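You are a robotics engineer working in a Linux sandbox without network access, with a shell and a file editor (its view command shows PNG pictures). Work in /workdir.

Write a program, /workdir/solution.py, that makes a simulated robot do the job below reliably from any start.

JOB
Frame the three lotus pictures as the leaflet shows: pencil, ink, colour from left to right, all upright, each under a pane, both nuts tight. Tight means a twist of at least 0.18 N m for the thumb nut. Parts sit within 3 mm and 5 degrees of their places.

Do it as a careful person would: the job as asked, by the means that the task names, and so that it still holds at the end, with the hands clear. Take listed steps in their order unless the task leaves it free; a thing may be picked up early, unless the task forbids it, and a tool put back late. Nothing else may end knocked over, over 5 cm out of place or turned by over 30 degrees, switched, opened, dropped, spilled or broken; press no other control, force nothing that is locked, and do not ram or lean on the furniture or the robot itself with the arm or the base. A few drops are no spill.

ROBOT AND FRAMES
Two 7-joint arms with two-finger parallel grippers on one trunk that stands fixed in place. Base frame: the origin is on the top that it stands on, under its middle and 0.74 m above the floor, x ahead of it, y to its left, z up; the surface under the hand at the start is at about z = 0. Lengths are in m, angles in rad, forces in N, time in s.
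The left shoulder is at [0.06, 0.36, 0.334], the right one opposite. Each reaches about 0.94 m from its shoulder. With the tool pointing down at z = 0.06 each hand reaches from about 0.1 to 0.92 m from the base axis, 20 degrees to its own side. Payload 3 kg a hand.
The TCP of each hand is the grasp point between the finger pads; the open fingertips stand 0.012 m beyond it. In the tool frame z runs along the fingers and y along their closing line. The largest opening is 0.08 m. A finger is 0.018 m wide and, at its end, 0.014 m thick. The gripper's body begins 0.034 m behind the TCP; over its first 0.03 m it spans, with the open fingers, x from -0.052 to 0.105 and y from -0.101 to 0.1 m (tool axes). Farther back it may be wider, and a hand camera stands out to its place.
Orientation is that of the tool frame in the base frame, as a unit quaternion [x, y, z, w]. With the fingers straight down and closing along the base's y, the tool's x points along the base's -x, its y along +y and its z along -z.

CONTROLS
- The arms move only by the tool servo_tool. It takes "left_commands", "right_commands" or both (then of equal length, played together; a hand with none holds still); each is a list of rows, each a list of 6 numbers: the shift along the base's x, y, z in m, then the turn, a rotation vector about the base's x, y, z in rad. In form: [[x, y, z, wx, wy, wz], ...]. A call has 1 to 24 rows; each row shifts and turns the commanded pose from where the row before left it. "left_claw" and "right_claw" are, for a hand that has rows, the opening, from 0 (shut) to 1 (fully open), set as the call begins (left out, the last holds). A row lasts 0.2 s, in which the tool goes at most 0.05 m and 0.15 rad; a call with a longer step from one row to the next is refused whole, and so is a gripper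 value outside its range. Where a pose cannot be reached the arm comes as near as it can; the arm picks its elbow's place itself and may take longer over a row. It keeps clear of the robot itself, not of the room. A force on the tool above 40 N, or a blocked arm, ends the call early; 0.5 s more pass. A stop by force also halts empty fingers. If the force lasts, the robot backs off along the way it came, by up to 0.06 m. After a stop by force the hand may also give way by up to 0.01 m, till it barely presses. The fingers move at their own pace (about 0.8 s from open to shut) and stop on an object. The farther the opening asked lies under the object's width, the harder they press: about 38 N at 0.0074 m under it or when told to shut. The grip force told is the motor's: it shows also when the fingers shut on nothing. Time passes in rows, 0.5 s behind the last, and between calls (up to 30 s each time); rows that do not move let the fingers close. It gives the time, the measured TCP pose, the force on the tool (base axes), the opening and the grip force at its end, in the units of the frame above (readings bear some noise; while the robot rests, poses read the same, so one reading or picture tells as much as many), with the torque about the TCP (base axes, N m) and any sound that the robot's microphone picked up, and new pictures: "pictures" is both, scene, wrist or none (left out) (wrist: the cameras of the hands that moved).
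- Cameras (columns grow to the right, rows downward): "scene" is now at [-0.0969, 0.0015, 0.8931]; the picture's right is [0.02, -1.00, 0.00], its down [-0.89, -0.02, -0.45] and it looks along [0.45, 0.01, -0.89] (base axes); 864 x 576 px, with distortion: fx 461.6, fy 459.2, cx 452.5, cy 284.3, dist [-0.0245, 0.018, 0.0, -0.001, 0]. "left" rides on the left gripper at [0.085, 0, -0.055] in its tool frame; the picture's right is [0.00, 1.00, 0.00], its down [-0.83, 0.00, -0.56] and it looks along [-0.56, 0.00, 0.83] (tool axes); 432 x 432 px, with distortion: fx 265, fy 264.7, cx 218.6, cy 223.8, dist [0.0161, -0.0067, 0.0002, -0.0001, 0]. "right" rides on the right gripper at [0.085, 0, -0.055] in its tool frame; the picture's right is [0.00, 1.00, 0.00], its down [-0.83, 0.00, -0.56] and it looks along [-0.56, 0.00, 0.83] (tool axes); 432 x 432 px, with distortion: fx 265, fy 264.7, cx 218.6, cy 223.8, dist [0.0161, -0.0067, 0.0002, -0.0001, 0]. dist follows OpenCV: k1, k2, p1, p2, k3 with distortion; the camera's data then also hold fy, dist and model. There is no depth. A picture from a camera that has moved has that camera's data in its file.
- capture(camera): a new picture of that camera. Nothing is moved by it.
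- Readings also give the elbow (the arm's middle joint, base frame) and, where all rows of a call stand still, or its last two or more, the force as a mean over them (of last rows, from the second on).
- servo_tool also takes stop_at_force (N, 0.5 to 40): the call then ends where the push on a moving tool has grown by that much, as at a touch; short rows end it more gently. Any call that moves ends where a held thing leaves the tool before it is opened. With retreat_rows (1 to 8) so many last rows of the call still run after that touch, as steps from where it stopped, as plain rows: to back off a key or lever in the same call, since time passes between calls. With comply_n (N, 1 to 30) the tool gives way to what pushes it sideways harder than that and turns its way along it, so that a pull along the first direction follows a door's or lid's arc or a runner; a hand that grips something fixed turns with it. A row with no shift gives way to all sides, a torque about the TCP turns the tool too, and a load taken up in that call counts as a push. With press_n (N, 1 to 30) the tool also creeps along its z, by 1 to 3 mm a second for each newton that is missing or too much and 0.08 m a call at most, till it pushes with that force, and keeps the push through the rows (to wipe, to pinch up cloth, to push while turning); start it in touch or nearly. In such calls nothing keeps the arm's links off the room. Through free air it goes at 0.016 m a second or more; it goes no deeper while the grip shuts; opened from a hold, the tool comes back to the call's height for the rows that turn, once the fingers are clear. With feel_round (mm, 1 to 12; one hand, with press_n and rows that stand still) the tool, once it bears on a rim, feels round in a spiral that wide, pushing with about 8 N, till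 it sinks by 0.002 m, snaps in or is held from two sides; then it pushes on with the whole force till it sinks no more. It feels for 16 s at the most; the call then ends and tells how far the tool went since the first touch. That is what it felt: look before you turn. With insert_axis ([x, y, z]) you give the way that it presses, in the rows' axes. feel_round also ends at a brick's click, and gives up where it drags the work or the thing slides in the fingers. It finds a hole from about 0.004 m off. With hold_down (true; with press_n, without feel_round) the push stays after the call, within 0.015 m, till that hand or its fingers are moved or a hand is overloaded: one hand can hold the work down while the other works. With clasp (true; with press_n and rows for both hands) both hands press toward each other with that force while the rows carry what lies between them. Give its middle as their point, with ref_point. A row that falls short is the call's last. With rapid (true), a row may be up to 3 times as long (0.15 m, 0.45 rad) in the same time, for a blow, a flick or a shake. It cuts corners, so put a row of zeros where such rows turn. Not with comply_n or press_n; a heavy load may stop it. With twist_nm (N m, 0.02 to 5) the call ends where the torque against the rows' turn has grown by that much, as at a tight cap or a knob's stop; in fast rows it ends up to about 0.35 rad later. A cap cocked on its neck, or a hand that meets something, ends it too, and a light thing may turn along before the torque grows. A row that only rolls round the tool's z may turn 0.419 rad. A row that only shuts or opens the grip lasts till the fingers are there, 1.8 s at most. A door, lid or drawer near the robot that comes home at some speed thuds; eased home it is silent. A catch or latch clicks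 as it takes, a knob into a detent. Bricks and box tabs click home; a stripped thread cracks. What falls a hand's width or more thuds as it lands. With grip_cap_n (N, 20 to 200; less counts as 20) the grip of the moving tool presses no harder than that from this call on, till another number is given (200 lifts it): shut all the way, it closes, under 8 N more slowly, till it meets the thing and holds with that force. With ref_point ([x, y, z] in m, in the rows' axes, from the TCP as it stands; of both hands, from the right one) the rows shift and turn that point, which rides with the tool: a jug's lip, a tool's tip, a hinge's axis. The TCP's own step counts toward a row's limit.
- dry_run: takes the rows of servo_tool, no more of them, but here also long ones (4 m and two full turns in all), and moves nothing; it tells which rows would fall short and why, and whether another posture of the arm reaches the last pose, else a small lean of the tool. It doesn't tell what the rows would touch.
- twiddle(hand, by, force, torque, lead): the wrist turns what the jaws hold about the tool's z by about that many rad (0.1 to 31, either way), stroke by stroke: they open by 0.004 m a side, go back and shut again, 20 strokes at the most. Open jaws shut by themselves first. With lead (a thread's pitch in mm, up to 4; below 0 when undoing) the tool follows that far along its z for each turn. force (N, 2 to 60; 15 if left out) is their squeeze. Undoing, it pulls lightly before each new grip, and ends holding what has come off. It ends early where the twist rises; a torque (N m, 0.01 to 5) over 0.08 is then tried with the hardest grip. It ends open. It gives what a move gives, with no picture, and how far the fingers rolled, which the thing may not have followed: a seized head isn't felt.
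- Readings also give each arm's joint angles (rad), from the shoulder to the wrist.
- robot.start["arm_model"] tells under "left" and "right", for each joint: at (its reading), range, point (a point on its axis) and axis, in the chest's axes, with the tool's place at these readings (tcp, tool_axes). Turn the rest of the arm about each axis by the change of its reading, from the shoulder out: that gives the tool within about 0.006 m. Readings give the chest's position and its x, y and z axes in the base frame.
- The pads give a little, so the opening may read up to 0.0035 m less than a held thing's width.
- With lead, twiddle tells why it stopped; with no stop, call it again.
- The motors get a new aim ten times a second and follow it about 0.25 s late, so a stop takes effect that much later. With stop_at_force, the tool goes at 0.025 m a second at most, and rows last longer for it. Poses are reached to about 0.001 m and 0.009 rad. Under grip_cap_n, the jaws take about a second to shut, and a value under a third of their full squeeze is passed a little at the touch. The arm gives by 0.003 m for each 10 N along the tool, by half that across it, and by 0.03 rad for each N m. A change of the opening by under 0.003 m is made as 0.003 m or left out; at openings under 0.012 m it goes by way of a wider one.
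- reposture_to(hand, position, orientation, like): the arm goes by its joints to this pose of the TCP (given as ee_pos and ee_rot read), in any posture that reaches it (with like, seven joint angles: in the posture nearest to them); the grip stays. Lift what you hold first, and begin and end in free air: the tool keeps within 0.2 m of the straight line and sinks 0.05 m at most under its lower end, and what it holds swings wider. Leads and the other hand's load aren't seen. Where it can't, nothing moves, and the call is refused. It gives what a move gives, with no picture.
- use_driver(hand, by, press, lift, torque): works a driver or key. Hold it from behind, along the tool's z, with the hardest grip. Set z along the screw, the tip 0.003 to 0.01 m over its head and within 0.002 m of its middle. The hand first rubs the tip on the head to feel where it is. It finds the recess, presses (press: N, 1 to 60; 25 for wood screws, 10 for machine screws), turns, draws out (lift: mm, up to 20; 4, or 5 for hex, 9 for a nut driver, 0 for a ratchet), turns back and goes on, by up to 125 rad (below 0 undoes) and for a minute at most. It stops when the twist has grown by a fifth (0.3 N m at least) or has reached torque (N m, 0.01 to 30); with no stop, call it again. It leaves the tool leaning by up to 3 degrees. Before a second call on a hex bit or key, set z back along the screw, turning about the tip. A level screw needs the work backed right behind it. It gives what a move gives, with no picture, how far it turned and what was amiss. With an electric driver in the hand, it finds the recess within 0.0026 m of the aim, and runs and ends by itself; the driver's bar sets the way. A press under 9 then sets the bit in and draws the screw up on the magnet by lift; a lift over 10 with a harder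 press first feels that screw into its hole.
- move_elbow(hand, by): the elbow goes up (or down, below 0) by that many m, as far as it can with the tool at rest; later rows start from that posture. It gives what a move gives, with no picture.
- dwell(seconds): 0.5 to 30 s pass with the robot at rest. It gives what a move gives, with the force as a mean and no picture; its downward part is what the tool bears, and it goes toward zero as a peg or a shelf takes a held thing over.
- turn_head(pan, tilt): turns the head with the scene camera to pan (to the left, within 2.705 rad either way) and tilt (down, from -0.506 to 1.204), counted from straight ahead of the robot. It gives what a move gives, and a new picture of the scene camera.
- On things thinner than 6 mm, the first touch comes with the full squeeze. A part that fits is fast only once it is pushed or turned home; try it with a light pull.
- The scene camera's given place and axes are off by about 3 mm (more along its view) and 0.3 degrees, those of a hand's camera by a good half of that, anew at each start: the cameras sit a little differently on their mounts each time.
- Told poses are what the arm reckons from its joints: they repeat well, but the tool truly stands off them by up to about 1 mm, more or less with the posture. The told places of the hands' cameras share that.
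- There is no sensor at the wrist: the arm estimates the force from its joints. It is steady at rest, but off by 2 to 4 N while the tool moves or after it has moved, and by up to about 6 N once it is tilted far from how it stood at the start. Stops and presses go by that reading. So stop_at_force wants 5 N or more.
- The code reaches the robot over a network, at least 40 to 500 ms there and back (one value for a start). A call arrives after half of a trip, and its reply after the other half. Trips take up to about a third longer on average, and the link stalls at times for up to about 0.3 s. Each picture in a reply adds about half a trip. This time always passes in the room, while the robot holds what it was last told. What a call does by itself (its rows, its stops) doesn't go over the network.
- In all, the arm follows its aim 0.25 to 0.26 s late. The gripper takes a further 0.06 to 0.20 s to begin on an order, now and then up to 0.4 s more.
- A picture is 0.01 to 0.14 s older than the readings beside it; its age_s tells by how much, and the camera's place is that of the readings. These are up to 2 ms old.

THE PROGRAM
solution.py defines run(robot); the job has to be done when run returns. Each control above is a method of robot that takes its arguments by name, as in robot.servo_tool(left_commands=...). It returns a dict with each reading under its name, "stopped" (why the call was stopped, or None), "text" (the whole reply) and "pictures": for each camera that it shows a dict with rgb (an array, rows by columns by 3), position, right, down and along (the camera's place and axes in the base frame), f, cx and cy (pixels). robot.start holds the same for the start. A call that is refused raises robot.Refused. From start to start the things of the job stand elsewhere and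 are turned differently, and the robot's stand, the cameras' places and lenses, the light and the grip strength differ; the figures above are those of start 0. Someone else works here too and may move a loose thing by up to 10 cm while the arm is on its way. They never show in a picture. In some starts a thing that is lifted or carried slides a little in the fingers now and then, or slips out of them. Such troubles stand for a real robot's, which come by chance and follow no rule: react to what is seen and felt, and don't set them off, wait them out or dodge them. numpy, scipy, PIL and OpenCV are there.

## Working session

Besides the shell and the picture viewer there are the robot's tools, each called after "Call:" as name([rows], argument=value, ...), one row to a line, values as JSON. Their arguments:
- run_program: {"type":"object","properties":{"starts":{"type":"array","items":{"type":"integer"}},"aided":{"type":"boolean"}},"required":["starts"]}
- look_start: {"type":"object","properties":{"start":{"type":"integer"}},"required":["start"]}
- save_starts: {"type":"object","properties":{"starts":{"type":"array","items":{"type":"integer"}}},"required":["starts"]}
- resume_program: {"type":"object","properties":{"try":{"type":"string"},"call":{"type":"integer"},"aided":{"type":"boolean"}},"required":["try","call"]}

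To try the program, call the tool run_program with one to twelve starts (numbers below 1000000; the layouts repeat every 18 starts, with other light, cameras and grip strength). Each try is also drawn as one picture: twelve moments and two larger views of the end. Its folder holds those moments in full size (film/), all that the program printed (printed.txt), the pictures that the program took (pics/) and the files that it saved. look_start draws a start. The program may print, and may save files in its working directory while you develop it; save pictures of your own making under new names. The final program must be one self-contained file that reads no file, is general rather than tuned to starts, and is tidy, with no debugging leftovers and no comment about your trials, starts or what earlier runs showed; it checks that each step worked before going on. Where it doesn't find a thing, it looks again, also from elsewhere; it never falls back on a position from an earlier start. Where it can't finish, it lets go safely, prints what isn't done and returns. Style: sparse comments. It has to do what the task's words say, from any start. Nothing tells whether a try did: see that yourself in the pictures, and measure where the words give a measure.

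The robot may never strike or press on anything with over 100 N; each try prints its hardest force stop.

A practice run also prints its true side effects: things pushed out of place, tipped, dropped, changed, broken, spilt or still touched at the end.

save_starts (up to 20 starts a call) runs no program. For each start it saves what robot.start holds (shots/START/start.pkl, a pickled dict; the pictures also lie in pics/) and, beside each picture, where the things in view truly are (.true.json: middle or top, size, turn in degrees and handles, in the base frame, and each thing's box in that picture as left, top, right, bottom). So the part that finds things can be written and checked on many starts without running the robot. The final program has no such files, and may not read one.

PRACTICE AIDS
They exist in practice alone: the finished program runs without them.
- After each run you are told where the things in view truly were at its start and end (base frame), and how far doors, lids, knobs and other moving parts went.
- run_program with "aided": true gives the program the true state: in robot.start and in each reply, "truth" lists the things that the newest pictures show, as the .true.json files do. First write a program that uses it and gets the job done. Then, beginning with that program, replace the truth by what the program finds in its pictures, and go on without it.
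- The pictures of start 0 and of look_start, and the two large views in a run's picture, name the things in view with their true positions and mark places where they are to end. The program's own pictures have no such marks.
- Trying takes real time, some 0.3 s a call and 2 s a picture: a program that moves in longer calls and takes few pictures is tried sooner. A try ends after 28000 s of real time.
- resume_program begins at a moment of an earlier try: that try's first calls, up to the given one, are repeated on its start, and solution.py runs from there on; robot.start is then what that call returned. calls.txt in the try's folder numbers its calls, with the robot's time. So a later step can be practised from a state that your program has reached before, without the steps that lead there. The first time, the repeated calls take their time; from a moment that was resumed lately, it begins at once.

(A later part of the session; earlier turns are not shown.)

```bash
cd /workdir && cat src/30_view* src/40_arm*
```

```text
# ---------------------------------------------------------------- seeing

CELL = 0.002
RESTING = [0.005, 0.005, 2e-4, 1e-3, 1e-3, 0.05]  # spread of a pose that lies level at a known height
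LEAST_SUPPORT, SURE_SUPPORT = 0.65, 0.85  # share of a part's edges that a picture bears out
PANE_TINT, PANE_OPACITY, PANE_COLOUR = 0.1, 0.22, (0.57, 0.68, 0.68)  # the colour is relative to paper


class View:
    """One picture with the pose of its camera."""

    def __init__(self, picture, mount_error=np.eye(4)):
        self.lens = picture
        self.rgb = picture["rgb"].astype(np.float32)
        self.log = np.log(self.rgb + 12)
        u, _, vt = np.linalg.svd(np.array([picture[k] for k in ("right", "down", "along")], float).T)
        self.told = pose(picture["position"])
        self.told[:3, :3] = u @ vt
        self.T = self.told @ mount_error
        self.free = np.zeros(self.rgb.shape[:2], np.uint8)
        self.free[2:-2, 2:-2] = 1

    def project(self, points):
        lens = self.lens
        q = (np.asarray(points, float) - self.T[:3, 3]) @ self.T[:3, :3]
        depth = np.maximum(q[..., 2], 1e-3)
        x, y = q[..., 0] / depth, q[..., 1] / depth
        r = np.minimum(x * x + y * y, 2.5)
        k1, k2, p1, p2, k3 = lens.get("dist", np.zeros(5))
        gain = 1 + r * (k1 + r * (k2 + r * k3))
        u = x * gain + 2 * p1 * x * y + p2 * (r + 2 * x * x)
        v = y * gain + 2 * p2 * x * y + p1 * (r + 2 * y * y)
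        return np.stack([lens["f"] * u + lens["cx"], lens.get("fy", lens["f"]) * v + lens["cy"]], -1)

    def hide(self, points):
        pixels = np.clip(self.project(points), -3000, 3000).round().astype(np.int32)
        cv2.fillConvexPoly(self.free, cv2.convexHull(pixels), 0)

    def sample(self, image, pixels):
        pixels = pixels.astype(np.float32)
        return (cv2.remap(image, pixels, None, cv2.INTER_LINEAR, borderMode=cv2.BORDER_REPLICATE),
                cv2.remap(self.free, pixels, None, cv2.INTER_NEAREST) > 0)

    def plan(self, T, hx, hy, cell=CELL):
        """Log colours on the xy plane of T, indexed [x, y], and where they are in sight."""
        nx, ny = round(hx / cell), round(hy / cell)
        x, y = np.meshgrid(np.arange(-nx, nx + 1) * cell, np.arange(-ny, ny + 1) * cell, indexing="ij")
        blur = 0.4 * cell * self.lens["f"] / norm(self.T[:3, 3] - T[:3, 3])
        image = cv2.GaussianBlur(self.log, (0, 0), blur) if blur > 0.5 else self.log
        return self.sample(image, self.project(apply(T, np.stack([x, y, 0 * x], -1))))

    def search(self, kind, around, span, turn=np.pi, count=1):
        """Best matches of a part in the plane of a pose and within span of it, as (score, pose)."""
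        radius = norm(kind.half)
        pad = int(radius / CELL) + 8
        colours, seen = self.plan(around, span[0] + pad * CELL, span[1] + pad * CELL)
        seen = cv2.erode(seen.astype(np.float32), np.ones((3, 3), np.uint8))
        nx, ny = seen.shape[0] - 2 * pad, seen.shape[1] - 2 * pad
        sight = apply(inv(around), self.T[:3, 3])
        layers = []
        for weights, contrast, edges in kind.rough:
            gx, gy = np.gradient(cv2.GaussianBlur(colours @ np.float32(weights), (0, 0), 0.8))
            scale = seen / np.sqrt(gx * gx + gy * gy + (contrast / 3) ** 2)
            layers.append((gx * scale, gy * scale, edges))
        step = min(0.004 / radius, 0.1)
        n = 0 if kind.round else int(np.ceil(min(turn, np.pi / 2) / step))
        best, best_yaw = np.full((nx, ny), -1, np.float32), np.zeros((nx, ny))
        total = sum(len(edges) for _, _, edges in layers)
        for yaw in np.arange(-n, n + 1) * step:
            R = flat(yaw=yaw)[:2, :2]
            score, weight = np.zeros((2, nx, ny), np.float32)
            for gx, gy, edges in layers:
                spots = edges[:, :2] @ R.T - edges[:, 2:3] * sight[:2] / sight[2]
                cells = np.clip(np.round(spots / CELL).astype(int) + pad, 0, 2 * pad)
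                for (i, j), (a, b) in zip(cells.tolist(), (edges[:, 6:8] @ R.T * edges[:, 9:10]).tolist()):
                    window = np.s_[i:i + nx, j:j + ny]
                    score -= a * gx[window] + b * gy[window]
                    weight += seen[window]
            score /= np.maximum(weight, 0.6 * total)
            best_yaw[score > best] = yaw
            best = np.maximum(best, score)
        found, r = [], int(min(kind.half) / CELL)
        for _ in range(count):
            i, j = np.unravel_index(best.argmax(), best.shape)
            place = flat((i - nx // 2) * CELL, (j - ny // 2) * CELL, 0, best_yaw[i, j])
            found.append((float(best[i, j]), around @ place))
            best[max(0, i - r):i + r + 1, max(0, j - r):j + r + 1] = -1
        return found

    def find_edges(self, kind, T, reach):
        """Where the picture shows each edge piece, within reach pixels of where T puts it."""
        def pixel(points):
            return self.project(apply(T, points))

        edges = kind.edges
        points = edges[:, :3].copy()
        at = pixel(points)
        along = pixel(points + edges[:, 3:6]) - at
        normal = along[:, ::-1] * [1, -1] / (norm(along, axis=1)[:, None] + 1e-9)
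        normal *= np.sign(((pixel(points + 1e-3 * edges[:, 6:9]) - at) * normal).sum(1))[:, None]
        lower = points - edges[:, 10:11] * [0, 0, 1]
        side = ((pixel(lower) - at) * normal).sum(1)
        merged = (side > 0) & ((side < 2) | kind.solid)
        points[merged] += (lower - points)[merged] * (1 if kind.solid else 0.5)
        at = pixel(points)
        offsets = np.arange(-reach - 2, reach + 2.1, 0.5)
        grid = (at[:, None, None] + np.linspace(-0.85, 0.85, 9)[:, None, None] * along[:, None, None]
                + offsets[:, None] * normal[:, None, None])
        image = (self.log if kind is PANE else self.rgb) @ np.float32(kind.colour)
        values, free = self.sample(image, grid.reshape(len(at), -1, 2))
        seen = free.all(1) & ((side <= 0) | merged | (side > 2 * reach))
        profile = values.reshape(len(at), 9, -1).mean(1)
        slope = -2 * edges[:, 9:10] * gaussian_filter1d(profile, 2 if kind is PANE else 1.2, order=1, mode="nearest")
        before, here, after = slope[:, 3:-5], slope[:, 4:-4], slope[:, 5:-3]
        usual = max(np.median(here[seen].max(1)), 1e-6) if seen.any() else 1.0
        merit = np.minimum(here / usual, 1) - 0.25 * (offsets[4:-4] / reach) ** 2
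        merit[(here <= before) | (here < after) | (here < 0.3 * usual)] = -1
        pick = np.arange(len(at)), merit.argmax(1)
        a, b, c = before[pick], here[pick], after[pick]
        shift = offsets[4:-4][pick[1]] + 0.25 * (a - c) / np.minimum(a - 2 * b + c, -1e-9)
        found = seen & (merit[pick] > 0)
        return (points[found], (at + normal * shift[:, None])[found], normal[found]), found, seen

    def misfit(self, T, marks):
        points, at, normal = marks
        return ((self.project(apply(T, points)) - at) * normal).sum(1)

    def fit(self, kind, guess, spread, reaches):
        """Pose that lays the part's edges on those of the picture; spread weighs the guess."""
        T, trust = guess, 1 / np.array(spread) ** 2
        for reach in reaches:
            marks, found, seen = self.find_edges(kind, T, reach)
            for i in range(5):
                error = self.misfit(T, marks)
                J = np.stack([self.misfit(T @ from_six(e), marks) - error for e in np.eye(6) * 1e-5], 1) * 1e5
                weight = 2 / (1 + (error / max(0.8, reach * 0.6 ** i)) ** 2) ** 2
                pull = J.T @ (weight * error) + trust * six(inv(guess) @ T)
                T = T @ from_six(-np.linalg.solve(J.T @ (J * weight[:, None]) + np.diag(trust), pull))
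        close = np.abs(self.misfit(T, marks)) < 1
        facing = kind.edges[:, 6:8] ** 2
        support = facing[found][close].sum(0) / np.maximum(facing[seen].sum(0), 6)
        return Fit(kind, T, float(support.min()), tuple(m[close] for m in marks))

    def best_fit(self, kind, guess, spread, *plans):
        return max((self.fit(kind, guess, spread, reaches) for reaches in plans), key=lambda fit: fit.support)

    def refit(self, kind, T):
        """Fit of a level part that lies within a few millimetres of T."""
        best, steps = Fit(kind, T, 0.0, ()), np.arange(-2, 3) * 0.003
        for shift in sorted(grid(steps, steps, [0]), key=norm):
            fit = self.best_fit(kind, T @ pose(shift), RESTING, (4, 2, 2), (10, 6, 4, 2, 2))
            best = fit if fit.support > best.support else best
            if best.support > 0.8:
                break
        return best

    def guesses(self, kind, T, span):
        """Poses to start a fit from: as known, then nearby, then higher, lower and tilted."""
        yield T
        sight = T[:3, 3] - self.T[:3, 3]
        slopes = (0.4, 0.8) if kind.round else (0.2, 0.45)
        tilts = [(0, 0, 0)] + [(s * np.sin(a), s * np.cos(a), 0) for s in slopes for a in np.arange(8) * np.pi / 4]
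        for tilt in tilts:
            for z in kind.top + np.array([0, 0.012, -0.008, 0.028]):
                around = flat(*(sight * (z - T[2, 3]) / sight[2])) @ level(T) @ pose(w=tilt)
                score, match = self.search(kind, around, (span, span), 0.25)[0]
                if score > 0.4:
                    yield match

    def locate(self, part, board, span=0.02, surely_there=False):
        """Fit of a part that rests near its known pose, or None."""
        def merit(fit):
            return fit.support - 5 * max(0, apart(fit.T, part.T) - 0.02)

        kind, best = part.kind, None
        turn = 1e-4 if kind.round else 0.1
        for guess in self.guesses(kind, part.T, span):
            fit = self.best_fit(kind, guess, [0.01, 0.01, 0.01, 0.15, 0.15, turn], (2, 2, 2), (6, 4, 2, 2))
            if fit.support < LEAST_SUPPORT or part.name and self.read_picture(fit.T)[0] != part.name:
                continue
            if surely_there or self.plausible(kind, fit.T):
                best = max(best or fit, fit, key=merit)
                if merit(best) > SURE_SUPPORT:
                    break
        DEV.log("   best", kind.name, best and six(best.T) * 1e3, best and round(best.support, 2)) if not best or best.support < 0.85 else 0  # DEV
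        if not best or tilt_of(best.T) * max(kind.half) > 0.0015:
            return best
        floor, underside = BOARD_TOP * board.covers(best.T), best.T[2, 3] - kind.thick
        underside, doubt = (max(underside, floor), 0.004) if kind.nut else (underside, 0.002)
        for ground in (floor, RIB_TOP, BACK.top - POCKET_DEPTH, BACK.top, CLOSED_TOP):
            if abs(underside - ground) < doubt:
                return self.fit(kind, level(best.T, ground + kind.thick), [*RESTING[:5], turn], (3, 2, 2))
        return best

    def locate_nut(self, T, board, span):
        """Fit of a nut near T, whichever way up it lies."""
        fit = self.locate(Part(NUT, T), board, span)
        if fit and self.shows_collar(fit.T):
            return self.locate(Part(NUT_ON_HEAD, fit.T), board)
        if fit and fit.support > SURE_SUPPORT:
            return fit
        score, T = max((self.search(NUT_ON_RIM, flat(*T[:2, 3], ground + NUT_ON_RIM.thick, yaw), (span, span))[0]
                        for ground in (BOARD_TOP, CLOSED_TOP) for yaw in (0, np.pi)), key=lambda match: match[0])
        return Fit(NUT_ON_RIM, T, score, ()) if score > 0.8 else fit

    def shows_collar(self, T):
        """Whether the nut at T has its collar on top, which shades the face round it."""
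        rings = [circle(radius, 36)[:, :3] for radius in (0.0067, 0.0091)]
        (inner, outer), _ = self.sample(self.log.mean(2), self.project(apply(T, rings)))
        return np.median(inner - outer) > 0.06

    def plausible(self, kind, T):
        """No part lies in the table, and a pane, unlike a picture, only tints what is behind it."""
        if kind.sheet:
            steps = np.array([-0.006, -0.0045, -0.003, 0.003, 0.0045, 0.006])[:, None, None]
            points = apply(T, kind.edges[:, :3] + steps * kind.edges[:, 6:9])
            values, free = self.sample(self.log, self.project(points))
            contrast = (values[:3].mean(0) - values[3:].mean(0))[free.all(0)]
            tinted = (abs(contrast @ GREEN - PANE_TINT) < 0.065) & (abs(contrast @ LIGHT) < 0.25)
            share = tinted.sum() / max(len(tinted), 1)
            if share <= 0.8 if kind is PANE else share > 0.5:
                return False
        return T[2, 3] > kind.thick - 0.005

    def read_picture(self, T):
        """Which lotus picture lies at T, and its pose with x toward the sun."""
        colours, seen = self.plan(T, 0.035, 0.023, 0.001)
        grey = np.exp(colours.mean(2))
        paper = cv2.morphologyEx(cv2.GaussianBlur(grey, (0, 0), 0.8), cv2.MORPH_CLOSE, np.ones((9, 9)))
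        lines = (1 - grey / paper) * seen
        if lines[50:, 33:].sum() > lines[:21, :14].sum():
            T = T @ flat(yaw=np.pi)
        hue, ink = (colours @ np.float32(BLUE))[seen].std(), lines[seen].mean()
        self.debug = hue, ink, lines[50:, 33:].mean(), lines[:21, :14].mean()  # DEV
        return "colour" if hue > 0.2 else "ink" if ink > 0.034 else "pencil", T


@dataclass
class Fit:
    kind: Kind
    T: np.ndarray
    support: float
    marks: tuple
# ---------------------------------------------------------------- arms

DOWN = pose(w=(0, np.pi, 0))
TIP = np.array([-0.0088, 0, 0.0124])  # the fingertips' lowest edge when the tool leans
FINGER = np.array([(0, 0.0124), (0.0138, 0.0124), (0.015, -0.007), (0.028, -0.034)])  # outward, along the tool
WIDEST, LEAN, WRIST = 0.08, 0.5, 0.21
TRAVEL_HEIGHT, SWING_HEIGHT = 0.095, 0.115
PARK = np.array([0.42, 0.38, 0.36])


class Setback(Exception):
    """A step did not work out and has to be tried again."""


class Missing(Setback):
    """A part is not where it was thought to be."""


def hand_at(x=0.0, y=0.0, z=0.0, yaw=0.0, lean=LEAN):
    """Tool pose that puts the fingertips' lowest edge at x, y, z of the turned frame."""
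    return flat(yaw=yaw) @ pose((x, y, z), (0, lean, 0)) @ DOWN @ pose(-TIP)


@cache
def hand_points(opening):
    profile = np.vstack([np.linspace(a, b, int(norm(b - a) / 0.003) + 2) for a, b in zip(FINGER, FINGER[1:])])
    fingers = [(x, s * (opening / 2 + y), z) for y, z in profile for s in (1, -1) for x in np.linspace(-1, 1, 5) * TIP[0]]
    body = grid(np.linspace(-0.04, 0.04, 15), np.linspace(-0.102, 0.102, 36), [-0.034])
    wrist = grid([-0.052], [-0.05, 0, 0.05], [-0.04, -0.1, -0.2, -0.3])
    camera = grid([0.105], [-0.025, 0, 0.025], [-0.04])
    return np.vstack([fingers, body, wrist, camera])


class Link:
    """The robot and its latest readings."""

    def __init__(self, robot):
        self.robot, self.readings = robot, dict(robot.start)

    def __call__(self, control, **arguments):
        try:
            reply = getattr(self.robot, control)(**arguments)
        except self.robot.Refused as refusal:
            raise Setback(f"{control} was refused: {refusal}") from None
        self.readings.update(reply)
        DEV.note(control, arguments, reply)  # DEV
        return reply


class Arm:
    def __init__(self, link, side):
        self.link, self.side, self.sign = link, side, 1 if side == "left" else -1
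        self.shoulder = np.array([0.06, 0.36 * self.sign, 0.334])
        self.aim = self.tool
        self.mount = inv(self.tool) @ View(link.readings["pictures"][side]).told
        self.mount_error = np.eye(4)
        self.calibrated = False
        self.load = self.grip = self.hold = None
        self.overrun = np.zeros(3)

    def read(self, name):
        return self.link.readings[f"{self.side}_{name}"]

    @property
    def tool(self):
        return pose(self.read("ee_pos"), Rotation.from_quat(self.read("ee_rot")).as_rotvec())

    def posture(self, T):
        """Rough joint angles for a tool pose, with the elbow on top."""
        out = apply(T, (0, 0, -WRIST)) - self.shoulder
        inward = -self.sign * float(np.arctan2(out[1], out[0]))
        return [inward, 0.3, 0.0, 2.5, 0.0, 0.8, inward + self.sign * self.heading(T)]

    def slack(self, T):
        """Room left, in m, before the arm is folded, stretched or wound up too far at this tool pose."""
        shoulder, wound = apply(inv(T), self.shoulder), self.posture(T)[6]
        stretch = np.hypot(norm(shoulder[:2]) - 0.088, shoulder[2] + WRIST)
        return min(stretch - 0.232, 0.69 - stretch, 0.1 * (1.9 - wound), 0.1 * (3.4 + wound))

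    def reaches(self, *poses):
        """Whether the arm can work at these poses while the other one is parked."""
        other_hand, other_shoulder = pose(PARK * [1, -self.sign, 1]), pose(self.shoulder * [1, -1, 1])
        return all(min(self.slack(T), self.slack(raised(T, 0.04)) + 0.008) >= 0 and self.sign * T[1, 3] > -0.3
                   and apart(T, other_hand) > 0.17 and apart(T @ flat(z=-WRIST), other_shoulder) > 0.22
                   for T in poses)

    def heading(self, T):
        return wrap(yaw_of(T) + self.sign * 1.2) - self.sign * 1.2

    def unfolded(self, T):
        """T, pushed away from the shoulder as far as the arm needs."""
        for push in np.arange(0, 0.15, 0.005):
            out = T[:2, 3] - self.shoulder[:2]
            pushed = flat(*(push * out / norm(out))) @ T
            if self.slack(pushed) >= 0:
                return pushed
        return T

    def eye_on(self, T, distance, lean=LEAN):
        """Tool pose from which the hand's camera looks at T."""
        camera = level(T) @ pose(w=(0, lean, 0)) @ DOWN @ self.mount
        camera[:3, 3] = T[:3, 3] - distance * camera[:3, 2]
        return self.unfolded(camera @ inv(self.mount))

    def move(self, *goals, step=0.04, opening=None, rest=0, **options):
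        """Goes straight from pose to pose; tells why it was stopped, if it was."""
        rows, at = [], self.aim
        for goal in goals:
            way = between(at, goal)
            n = int(max(norm(way[:3]) / step, norm(way[3:]) / min(0.14, 10 * step))) + 1
            rows, at = rows + [(way / n).tolist()] * n, goal
        rows += [[0.0] * 6] * rest
        if opening is not None:
            options[f"{self.side}_claw"] = min(opening / WIDEST, 1)
        for i in range(0, len(rows), 24):
            stopped = self.link("servo_tool", **{f"{self.side}_commands": rows[i:i + 24]}, **options)["stopped"]
            if stopped:
                trail = np.cumsum([[0] * 6] + rows, 0)[:, :3]
                last = norm(trail - between(self.aim, self.tool)[:3], axis=1).argmin()
                self.aim, self.overrun = self.tool, trail[last] - trail[max(last - 2, 0)]
                return stopped
        self.aim = at if norm(between(at, self.tool)[:3]) < 0.003 else self.tool
        return None

    def go(self, *goals, **options):
        stopped = self.move(*goals, **options)
        if self.load and not self.holds():
            raise Setback(f"the {self.load.kind.name} slipped out of the fingers")
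        if stopped or norm(between(goals[-1], self.tool)[:3]) > 0.006:
            raise Missing(f"the {self.side} hand did not arrive ({stopped or 'out of reach'})")

    def way(self, start, goal, step):
        """Poses from start to goal, turning the way round that the wrist allows."""
        turn = self.heading(goal) - self.heading(start)
        shift, tilt = between(start, goal)[:3], rotvec(flat(yaw=-turn) @ goal @ inv(start))
        n = int(max(norm(shift) / step, np.hypot(turn, norm(tilt)) / 0.13)) + 1
        return [self.unfolded(moved(moved(start, np.r_[shift, tilt] * t), np.r_[np.zeros(5), turn * t]))
                for t in np.linspace(0, 1, n + 1)]

    def travel(self, goal, opening=WIDEST):
        """Takes the empty hand up, across and down. High goals are reached by the joints, so that the elbow
        does not wander outward."""
        swing = goal[2, 3] > SWING_HEIGHT
        if swing or self.aim[2, 3] < TRAVEL_HEIGHT - 0.02:
            self.move(self.unfolded(at_least(self.aim, SWING_HEIGHT if swing else TRAVEL_HEIGHT)))
        if swing:
            with suppress(Setback):
                self.link("reposture_to", hand=self.side, position=goal[:3, 3].tolist(), like=self.posture(goal),
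                          orientation=Rotation.from_matrix(goal[:3, :3]).as_quat().tolist())
            self.aim = self.tool
        across = self.way(at_least(self.aim, TRAVEL_HEIGHT), at_least(goal, TRAVEL_HEIGHT), 0.04)
        self.go(*across, goal, opening=opening, rest=1)
        self.aim = moved(self.aim, 0.5 * between(self.aim, self.tool))

    def touch(self, goal):
        """Creeps toward the goal; tells whether something was met."""
        return self.move(goal, step=0.001, stop_at_force=6.5) is not None

    def bear_down(self, goal):
        """Creeps down toward the goal, and leans lightly on what it meets."""
        met = self.touch(goal)
        for push in (0.0018, 0.001, 0.001, 0.001):
            if met and self.tool[2, 3] - self.aim[2, 3] < 0.0016:
                self.go(raised(self.aim, -push), step=0.0005)
        return met

    def line_up(self, goal, points, tolerance):
        """Hops onto the goal until the points, given in the tool's frame, are within tolerance sideways."""
        aim = goal
        for attempt in range(8):
            self.go(raised(aim, 0.006))
            self.go(aim, step=0.0013)
            miss = abs(apply(self.tool, points) - apply(goal, points))[:, :2].max()
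            DEV.log("   hop", between(self.tool, goal) * 1e3, "%.2f" % (miss * 1e3))  # DEV
            if miss < tolerance * (1 + attempt / 8):
                return
            aim = moved(aim, 0.7 * between(self.tool, goal))

    def holds(self):
        return bool(self.load) and self.read("grip_force") > 4

    def set_opening(self, opening, force=20):
        self.move(opening=opening, rest=1, grip_cap_n=force)
        return self.read("width")

    def look(self):
        view = View(self.link("capture", camera=self.side)["pictures"][self.side], self.mount_error)
        view.tool, half = view.told @ inv(self.mount), self.read("width") / 2
        for s in (1, -1):
            for piece in (((-0.002, 0.014), (0.011, 0.014), (-0.002, -0.009), (0.018, -0.009)),
                          ((0.002, -0.009), (0.018, -0.006), (0.011, -0.036), (0.06, -0.036))):
                view.hide(apply(view.tool, [(x, s * (half + y), z) for y, z in piece for x in (-0.012, 0.012)]))
        DEV.keep(view)  # DEV
        return view

    def park(self):
        rest = pose(PARK * [1, self.sign, 1]) @ DOWN
        if norm(between(self.aim, rest)) > 0.01:
            self.travel(rest)
```

```bash
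cd /workdir && cat src/50_bench*
```

```text
# ---------------------------------------------------------------- where things are

LEAST_SCORE = {"board": 0.25, "back": 0.55, "front": 0.4, "picture": 0.7, "pane": 0.6, "nut": 0.65}
LANE = (FRONT_REST - BACK_REST) / 2  # from the back's middle to the gap between back and front
CLOSE_LOOK = 0.19
HEAD_POSES = [(0.25, 1.15), (-0.25, 1.15), (0, 0.9), (0, 1.2)]  # pan, tilt
LOOKOUTS = [(0.02, -0.3), (0.02, 0.3), (0.06, 0), (-0.14, 0), (0.02, -0.5), (0.16, -0.36), (0.16, 0.36)]


def footprint(kind, margin=0.0):
    """Points all over a part's underside."""
    hx, hy = np.array(kind.half) + margin
    return grid(np.linspace(-hx, hx, int(hx / 0.0025) + 2), np.linspace(-hy, hy, int(hy / 0.0025) + 2), [-kind.thick])


def pane_in(tint):
    """The pane-shaped patch with the most tint in a plan of millimetre cells, as (mean tint, pose)."""
    patches = []
    for degrees in np.arange(-90, 90, 1.5):
        shape = cv2.warpAffine(np.pad(np.ones((79, 55), np.float32), ((11, 11), (23, 23))),
                               cv2.getRotationMatrix2D((50, 50), degrees, 1), (101, 101))
        _, mean, _, (j, i) = cv2.minMaxLoc(cv2.filter2D(tint, -1, shape / shape.sum(), borderType=cv2.BORDER_CONSTANT))
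        patches.append((mean, (i - tint.shape[0] // 2) / 1000, (j - tint.shape[1] // 2) / 1000, 0, np.radians(degrees)))
    mean, *place = max(patches)
    return mean, flat(*place)


class Bench:
    """Keeps track of the parts."""

    def __init__(self, link, arms):
        self.link, self.arms = link, arms
        self.scene_shift = np.zeros(2)
        self.board = self.back = self.front = None
        self.loose, self.mistaken, self.lookouts = [], [], []
        self.pictures, self.panes, self.closed, self.nuts = [], [], False, []
        self.watch, self.head_poses = None, cycle(HEAD_POSES)

    @property
    def frame(self):
        return self.front if self.closed else self.back

    @property
    def frame_top(self):
        return CLOSED_TOP if self.closed else BACK.top

    @property
    def leaflet(self):
        """A wedge behind the board that takes in the standing leaflet."""
        return Part(LEAFLET, self.board.T @ pose((0.17, 0, -BOARD_TOP), (0, -1, 0)) @ flat(0.15))

    def others(self, part):
        nuts = [Part(NUT, self.front.T @ flat(0, y, NUT.thick + THREAD_LENGTH)) for y in self.nuts]
        back = Part(BACK, raised(self.front.T, -FRONT.thick)) if self.closed else self.back
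        return [p for p in (self.board, self.leaflet, back, self.front, *nuts, *self.loose) if p is not part]

    def depth(self, part, points, margin):
        return np.max([other.depth(points, margin) for other in self.others(part)], 0)

    def settle(self, part):
        """Lowers the part's pose onto whatever lies under it."""
        T, points = level(part.T, 0), footprint(part.kind, -0.007) * [1, 1, 0]
        ground = self.depth(part, apply(T, points), 0.001)
        along_x, along_y, z = linprog([0, 0, 1], -points - [0, 0, 1], -ground, bounds=(-0.5, 0.5)).x
        part.T = T @ pose((0, 0, z), (np.arctan(along_y), -np.arctan(along_x), 0)) @ flat(z=part.kind.thick)

    def arms_for(self, T):
        return sorted(self.arms, key=lambda arm: -arm.sign * (T[1, 3] - self.board.T[1, 3] + 0.05))

    def engage(self, arm):
        """Gives the board over to one arm."""
        for other in self.arms:
            if other is not arm:
                other.park()
        if not arm.calibrated:
            self.calibrate(arm)
        return arm

    def survey(self):
        """Finds the parts in a picture of the scene camera."""
        for arm in self.arms:
            arm.park()
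        view = View(self.link("capture", camera="scene")["pictures"]["scene"])
        view.T = flat(*self.scene_shift) @ view.T
        DEV.keep(view)  # DEV

        def find(kind, span=(0.22, 0.3), turn=np.pi, clear_of=None):
            for score, T in view.search(kind, flat(0.33, 0, kind.top), span, turn, 4):
                DEV.log("  scene", kind.name, "%.2f (%d %d %d)" % (score, *T[:2, 3] * 1e3, np.degrees(yaw_of(T))))  # DEV
                if score > LEAST_SCORE[kind.name] and not (clear_of and clear_of.covers(T)):
                    return Part(kind, T)
            return None

        board = find(BOARD, (0.12, 0.2), 0.25)
        back = None if self.closed else find(back_holding(self.pictures, self.panes))
        front = find(FRONT, clear_of=back)
        if not (board and front and (back or self.closed or self.back and self.back.covers(front.T, 0.06))):
            pan, tilt = next(self.head_poses)
            self.link("turn_head", pan=pan, tilt=tilt)
            raise Missing("the board or the frame is not in sight")
        self.board, self.back, self.front = board, back or self.back, front
        if self.closed:
            front.T = level(front.T, self.frame_top)
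        self.loose, self.lookouts = [], list(LOOKOUTS)
        for kind in (PICTURE, NUT, PANE):
            for part in self.new_parts(view, kind, self.board.T @ flat(-0.03), (0.25, 0.54), self.mistaken):
                self.loose.append(part)
        if all(arm.calibrated for arm in self.arms):
            self.look_closely(self.arms_for(self.frame.T)[0], self.frame, 0.02)

    def new_parts(self, view, kind, around, span, mistaken=()):
        """The parts of a kind in a view that are not yet accounted for."""
        laid = [Part(PICTURE, self.frame.T @ flat(y=POCKET_Y[name]), name) for name in self.pictures]
        for score, T in view.search(kind, level(around, kind.top), span, count=14 if kind is PANE else 6):
            if score < LEAST_SCORE[kind.name] or not view.plausible(kind, T) or self.leaflet.depth(T[None, :3, 3]) > 0:
                continue
            name, T = view.read_picture(T) if kind is PICTURE else ("", T)
            parts = [*self.others(None), *laid, *mistaken]
            known = [p.T for p in parts if (p.kind.name, p.name) == (kind.name, name)]
            known += [p.T @ flat(*SUN) for p in parts if kind is NUT and p.name == "colour"]
            *there, here, beside = view.project([K[:3, 3] for K in known + [T, T @ flat(0.015)]])
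            if all(norm(pixel - here) > norm(beside - here) for pixel in there):
                DEV.log("  found", name or kind.name, "%.2f (%d %d %d)" % (score, *T[:2, 3] * 1e3, np.degrees(yaw_of(T))))  # DEV
                yield Part(kind, T, name)

    def find(self, kind, needed, near, name=""):
        """The loose part of this kind that is nearest to a place on the frame; looks round while some are missing."""
        def known():
            return [part for part in self.loose if (part.kind.name, part.name) == (kind.name, name)]

        if kind is PANE and len(known()) < needed and not any(self.back.covers(p.T, 0.05) for p in known()):
            pane = Part(PANE, self.back.T)
            self.loose += [pane] * self.spot_pane(pane)
        while len(known()) < needed and self.lookouts:
            T = self.board.T @ flat(*self.lookouts.pop(0))
            arm = self.engage(self.arms_for(T)[0])
            T[1, 3] = min(T[1, 3], self.arms[0].shoulder[1])
            arm.travel(arm.eye_on(T, 0.3))
            view = arm.look()
            for part in self.new_parts(view, kind, T, (0.2, 0.22)):
                if view.locate(part, self.board) or self.board.covers(part.T) and self.look_closely(arm, part, 0.02):
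                    self.loose.append(part)
        if not known():
            raise Missing(f"no {name or 'loose'} {kind.name} is in sight")
        return min(known(), key=lambda part: apart(part.T, self.frame.T @ near))

    def sight(self, arm, part, eye, span=0.02):
        """Updates the part's pose from a picture that the hand takes at eye."""
        arm.travel(eye)
        view = arm.look()
        fit = view.locate(part, self.board, span, surely_there=part.kind is PANE)
        if not fit:
            raise Missing(f"the {part.kind.name} is not where it was")
        DEV.log("  sight", arm.side, part.kind.name, six(fit.T) * 1e3, "moved", between(part.T, fit.T) * 1e3, "%.2f" % fit.support)  # DEV
        part.T = fit.T
        return view, fit

    def look_closely(self, arm, part, span, surely_there=False):
        """Updates the part's pose, from a second side if in doubt. Returns the view that shows it best, if any."""
        best_view, best_support = None, 0
        for yaw in (0, -0.6 * arm.sign):
            arm.travel(arm.eye_on(flat(*part.T[:3, 3], yaw), CLOSE_LOOK))
            view = arm.look()
            if part.kind.nut:
                fit = view.locate_nut(part.T, self.board, span)
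            else:
                fit = view.locate(part, self.board, span, surely_there)
            if fit and fit.support > best_support:
                DEV.log("  sight", arm.side, part.kind.name, six(fit.T) * 1e3, "moved", between(part.T, fit.T) * 1e3, "%.2f" % fit.support)  # DEV
                best_view, best_support, part.kind, part.T = view, fit.support, fit.kind, fit.T
            if best_support > SURE_SUPPORT:
                break
        return best_view

    def plan_of_back(self, arm, y):
        view, _ = self.sight(arm, self.back, arm.eye_on(self.back.T @ flat(0.05, y), 0.26))
        colours, seen = view.plan(raised(self.back.T, -PANE.thick), 0.15, 0.22, 0.001)
        return np.where(seen[..., None], colours, np.nan), view.T[:3, 3]

    def watch_back(self, arm, pane):
        """Notes how the back looks before a pane comes near it."""
        y = 0.06 * np.sign(pane.T[1, 3] - self.back.T[1, 3])
        self.watch = arm, y, self.plan_of_back(arm, y)[0], self.back.T

    def spot_pane(self, pane):
        """Finds a pane on the back by the tint that it has added there."""
        if not self.watch:
            return False
        arm, y, before, back_then = self.watch
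        now, eye = self.plan_of_back(self.engage(arm), y)
        change = now - before
        if abs(apply(self.back.T, footprint(BACK)) - apply(back_then, footprint(BACK))).max() > 0.004:
            change[:88] = change[-88:] = change[:, :70] = change[:, -70:] = np.nan  # what lies round it has shifted
        change -= np.nanmedian(change, (0, 1))
        paper = np.nanmedian(before[130:170, 200:240], (0, 1))
        expected = np.log1p(PANE_OPACITY * (np.exp(paper - before) * PANE_COLOUR - 1))
        change, expected = (c - 0.8 * c.mean(2, keepdims=True) for c in (change, expected))  # shadows count less
        share = np.nan_to_num((change * expected).sum(2) / (expected * expected + 3e-5).sum(2))
        tint, place = pane_in(np.clip(1.2 * cv2.medianBlur(np.float32(share), 5), -1, 1))
        DEV.log("  tint %.3f" % tint, six(place) * 1e3)  # DEV
        DEV.picture(share * 100 + 80)  # DEV
        if tint < 0.28:
            return False
        seen, options = self.back.T @ place, []
        sight = seen[:3, 3] - eye
        for dz in np.arange(-0.016, 0.007, 0.002):
            pane.T = flat(*(sight * dz / sight[2])) @ seen
            self.settle(pane)
            options.append((abs(pane.T[2, 3] - seen[2, 3] - dz), dz, pane.T))
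        pane.T = min(options)[2]
        DEV.log("  spotted", six(inv(self.back.T) @ pane.T) * 1e3)  # DEV
        if not self.back.covers(pane.T):
            if any(part.kind is PANE and apart(part.T, pane.T) < 0.015 for part in self.mistaken):
                return False
            self.look_closely(arm, pane, 0.014, surely_there=True)
            DEV.log("  refined", six(inv(self.back.T) @ pane.T) * 1e3)  # DEV
        return True

    def inspect(self, arm, part):
        """Takes a close look at a part and at its neighbours."""
        if part.kind is PANE and self.back.covers(part.T, 0.05) and self.spot_pane(part):
            return
        self.engage(arm)
        view = self.look_closely(arm, part, 0.045)
        if not view:
            self.mistaken.append(part)
            raise Missing(f"the {part.kind.name} is not where it was")
        if part.kind is PICTURE:
            part.T = view.read_picture(part.T)[1]
        for other in {*self.loose, self.frame, self.front}:
            if other is not part and part.kind is not FRONT and other.covers(part.T, 0.06):
                other.T = (view.locate(other, self.board, 0.01) or other).T

    def calibrate(self, arm):
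        """Finds how the hand's camera sits on its mount, from several views of the frame."""
        frame = self.frame
        surveyed, (x, y, z) = frame.T, frame.T[:3, 3]
        shots = [self.sight(arm, frame, arm.eye_on(flat(max(x, 0.24), y, z, arm.sign * yaw), distance, lean))
                 for distance, yaw, lean in ((0.22, 0, LEAN), (0.19, -1.2, LEAN), (0.17, -2.1, 0),
                                             (0.17, -0.8, 0), (0.17, 0.4, 0), (0.16, 0, LEAN))]
        height_spread = 0.0001 if tilt_of(frame.T) < 0.02 else 0.01

        def misfit(x):
            errors = [x[:3] / 0.003, x[3:6] / 0.005, [(x[8] - z) / height_spread]]
            for view, fit in shots:
                view.T = view.told @ from_six(x[:6])
                errors.append(view.misfit(from_six(x[6:]), fit.marks) * 0.3)
            return np.concatenate(errors)

        best = least_squares(misfit, np.r_[np.zeros(6), six(frame.T)], x_scale=0.001)
        DEV.log("calibrate", arm.side, best.x * 1e3, "res %.2f" % (best.fun.std() / 0.3))  # DEV
        if best.fun.std() > 0.3:
            raise Missing("the frame moved while it was looked at")
        arm.mount_error, arm.calibrated, frame.T = from_six(best.x[:6]), True, from_six(best.x[6:])
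        if not self.scene_shift.any():
            self.scene_shift = np.clip(between(surveyed, frame.T)[:2], -0.012, 0.012)
            for part in (self.board, self.front, *self.loose):
                part.T = flat(*self.scene_shift) @ part.T

    def rests_for(self, part, away_from=None):
        """Free places on the board to set a part down, the best first."""
        kind, steps = part.kind, np.arange(-10, 11) * 0.01
        if kind.sheet:
            spots = sorted((self.board.T @ flat(*rest) for rest in SHEET_RESTS), key=partial(apart, part.T))
            spots += [self.board.T @ flat(x, y) for x in (0.03, 0.09) for y in (0.32, -0.32)]
        else:
            field = self.board.T @ flat(BACK_REST if part is self.back else FRONT_REST)
            spots = [field @ pose(shift) for shift in sorted(grid(steps, steps, [0]), key=norm)]
        for margin, spot in product((0.025, 0.006) if kind.sheet else (0.006,), spots):
            spot = level(spot, kind.top)
            points = apply(spot, footprint(kind))
            too_near = away_from and away_from.depth(points, 0.035).max() > -1
            if not too_near and self.board.covers(spot, -0.06) and self.depth(part, points, margin).max() < 0.001:
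                yield spot
```

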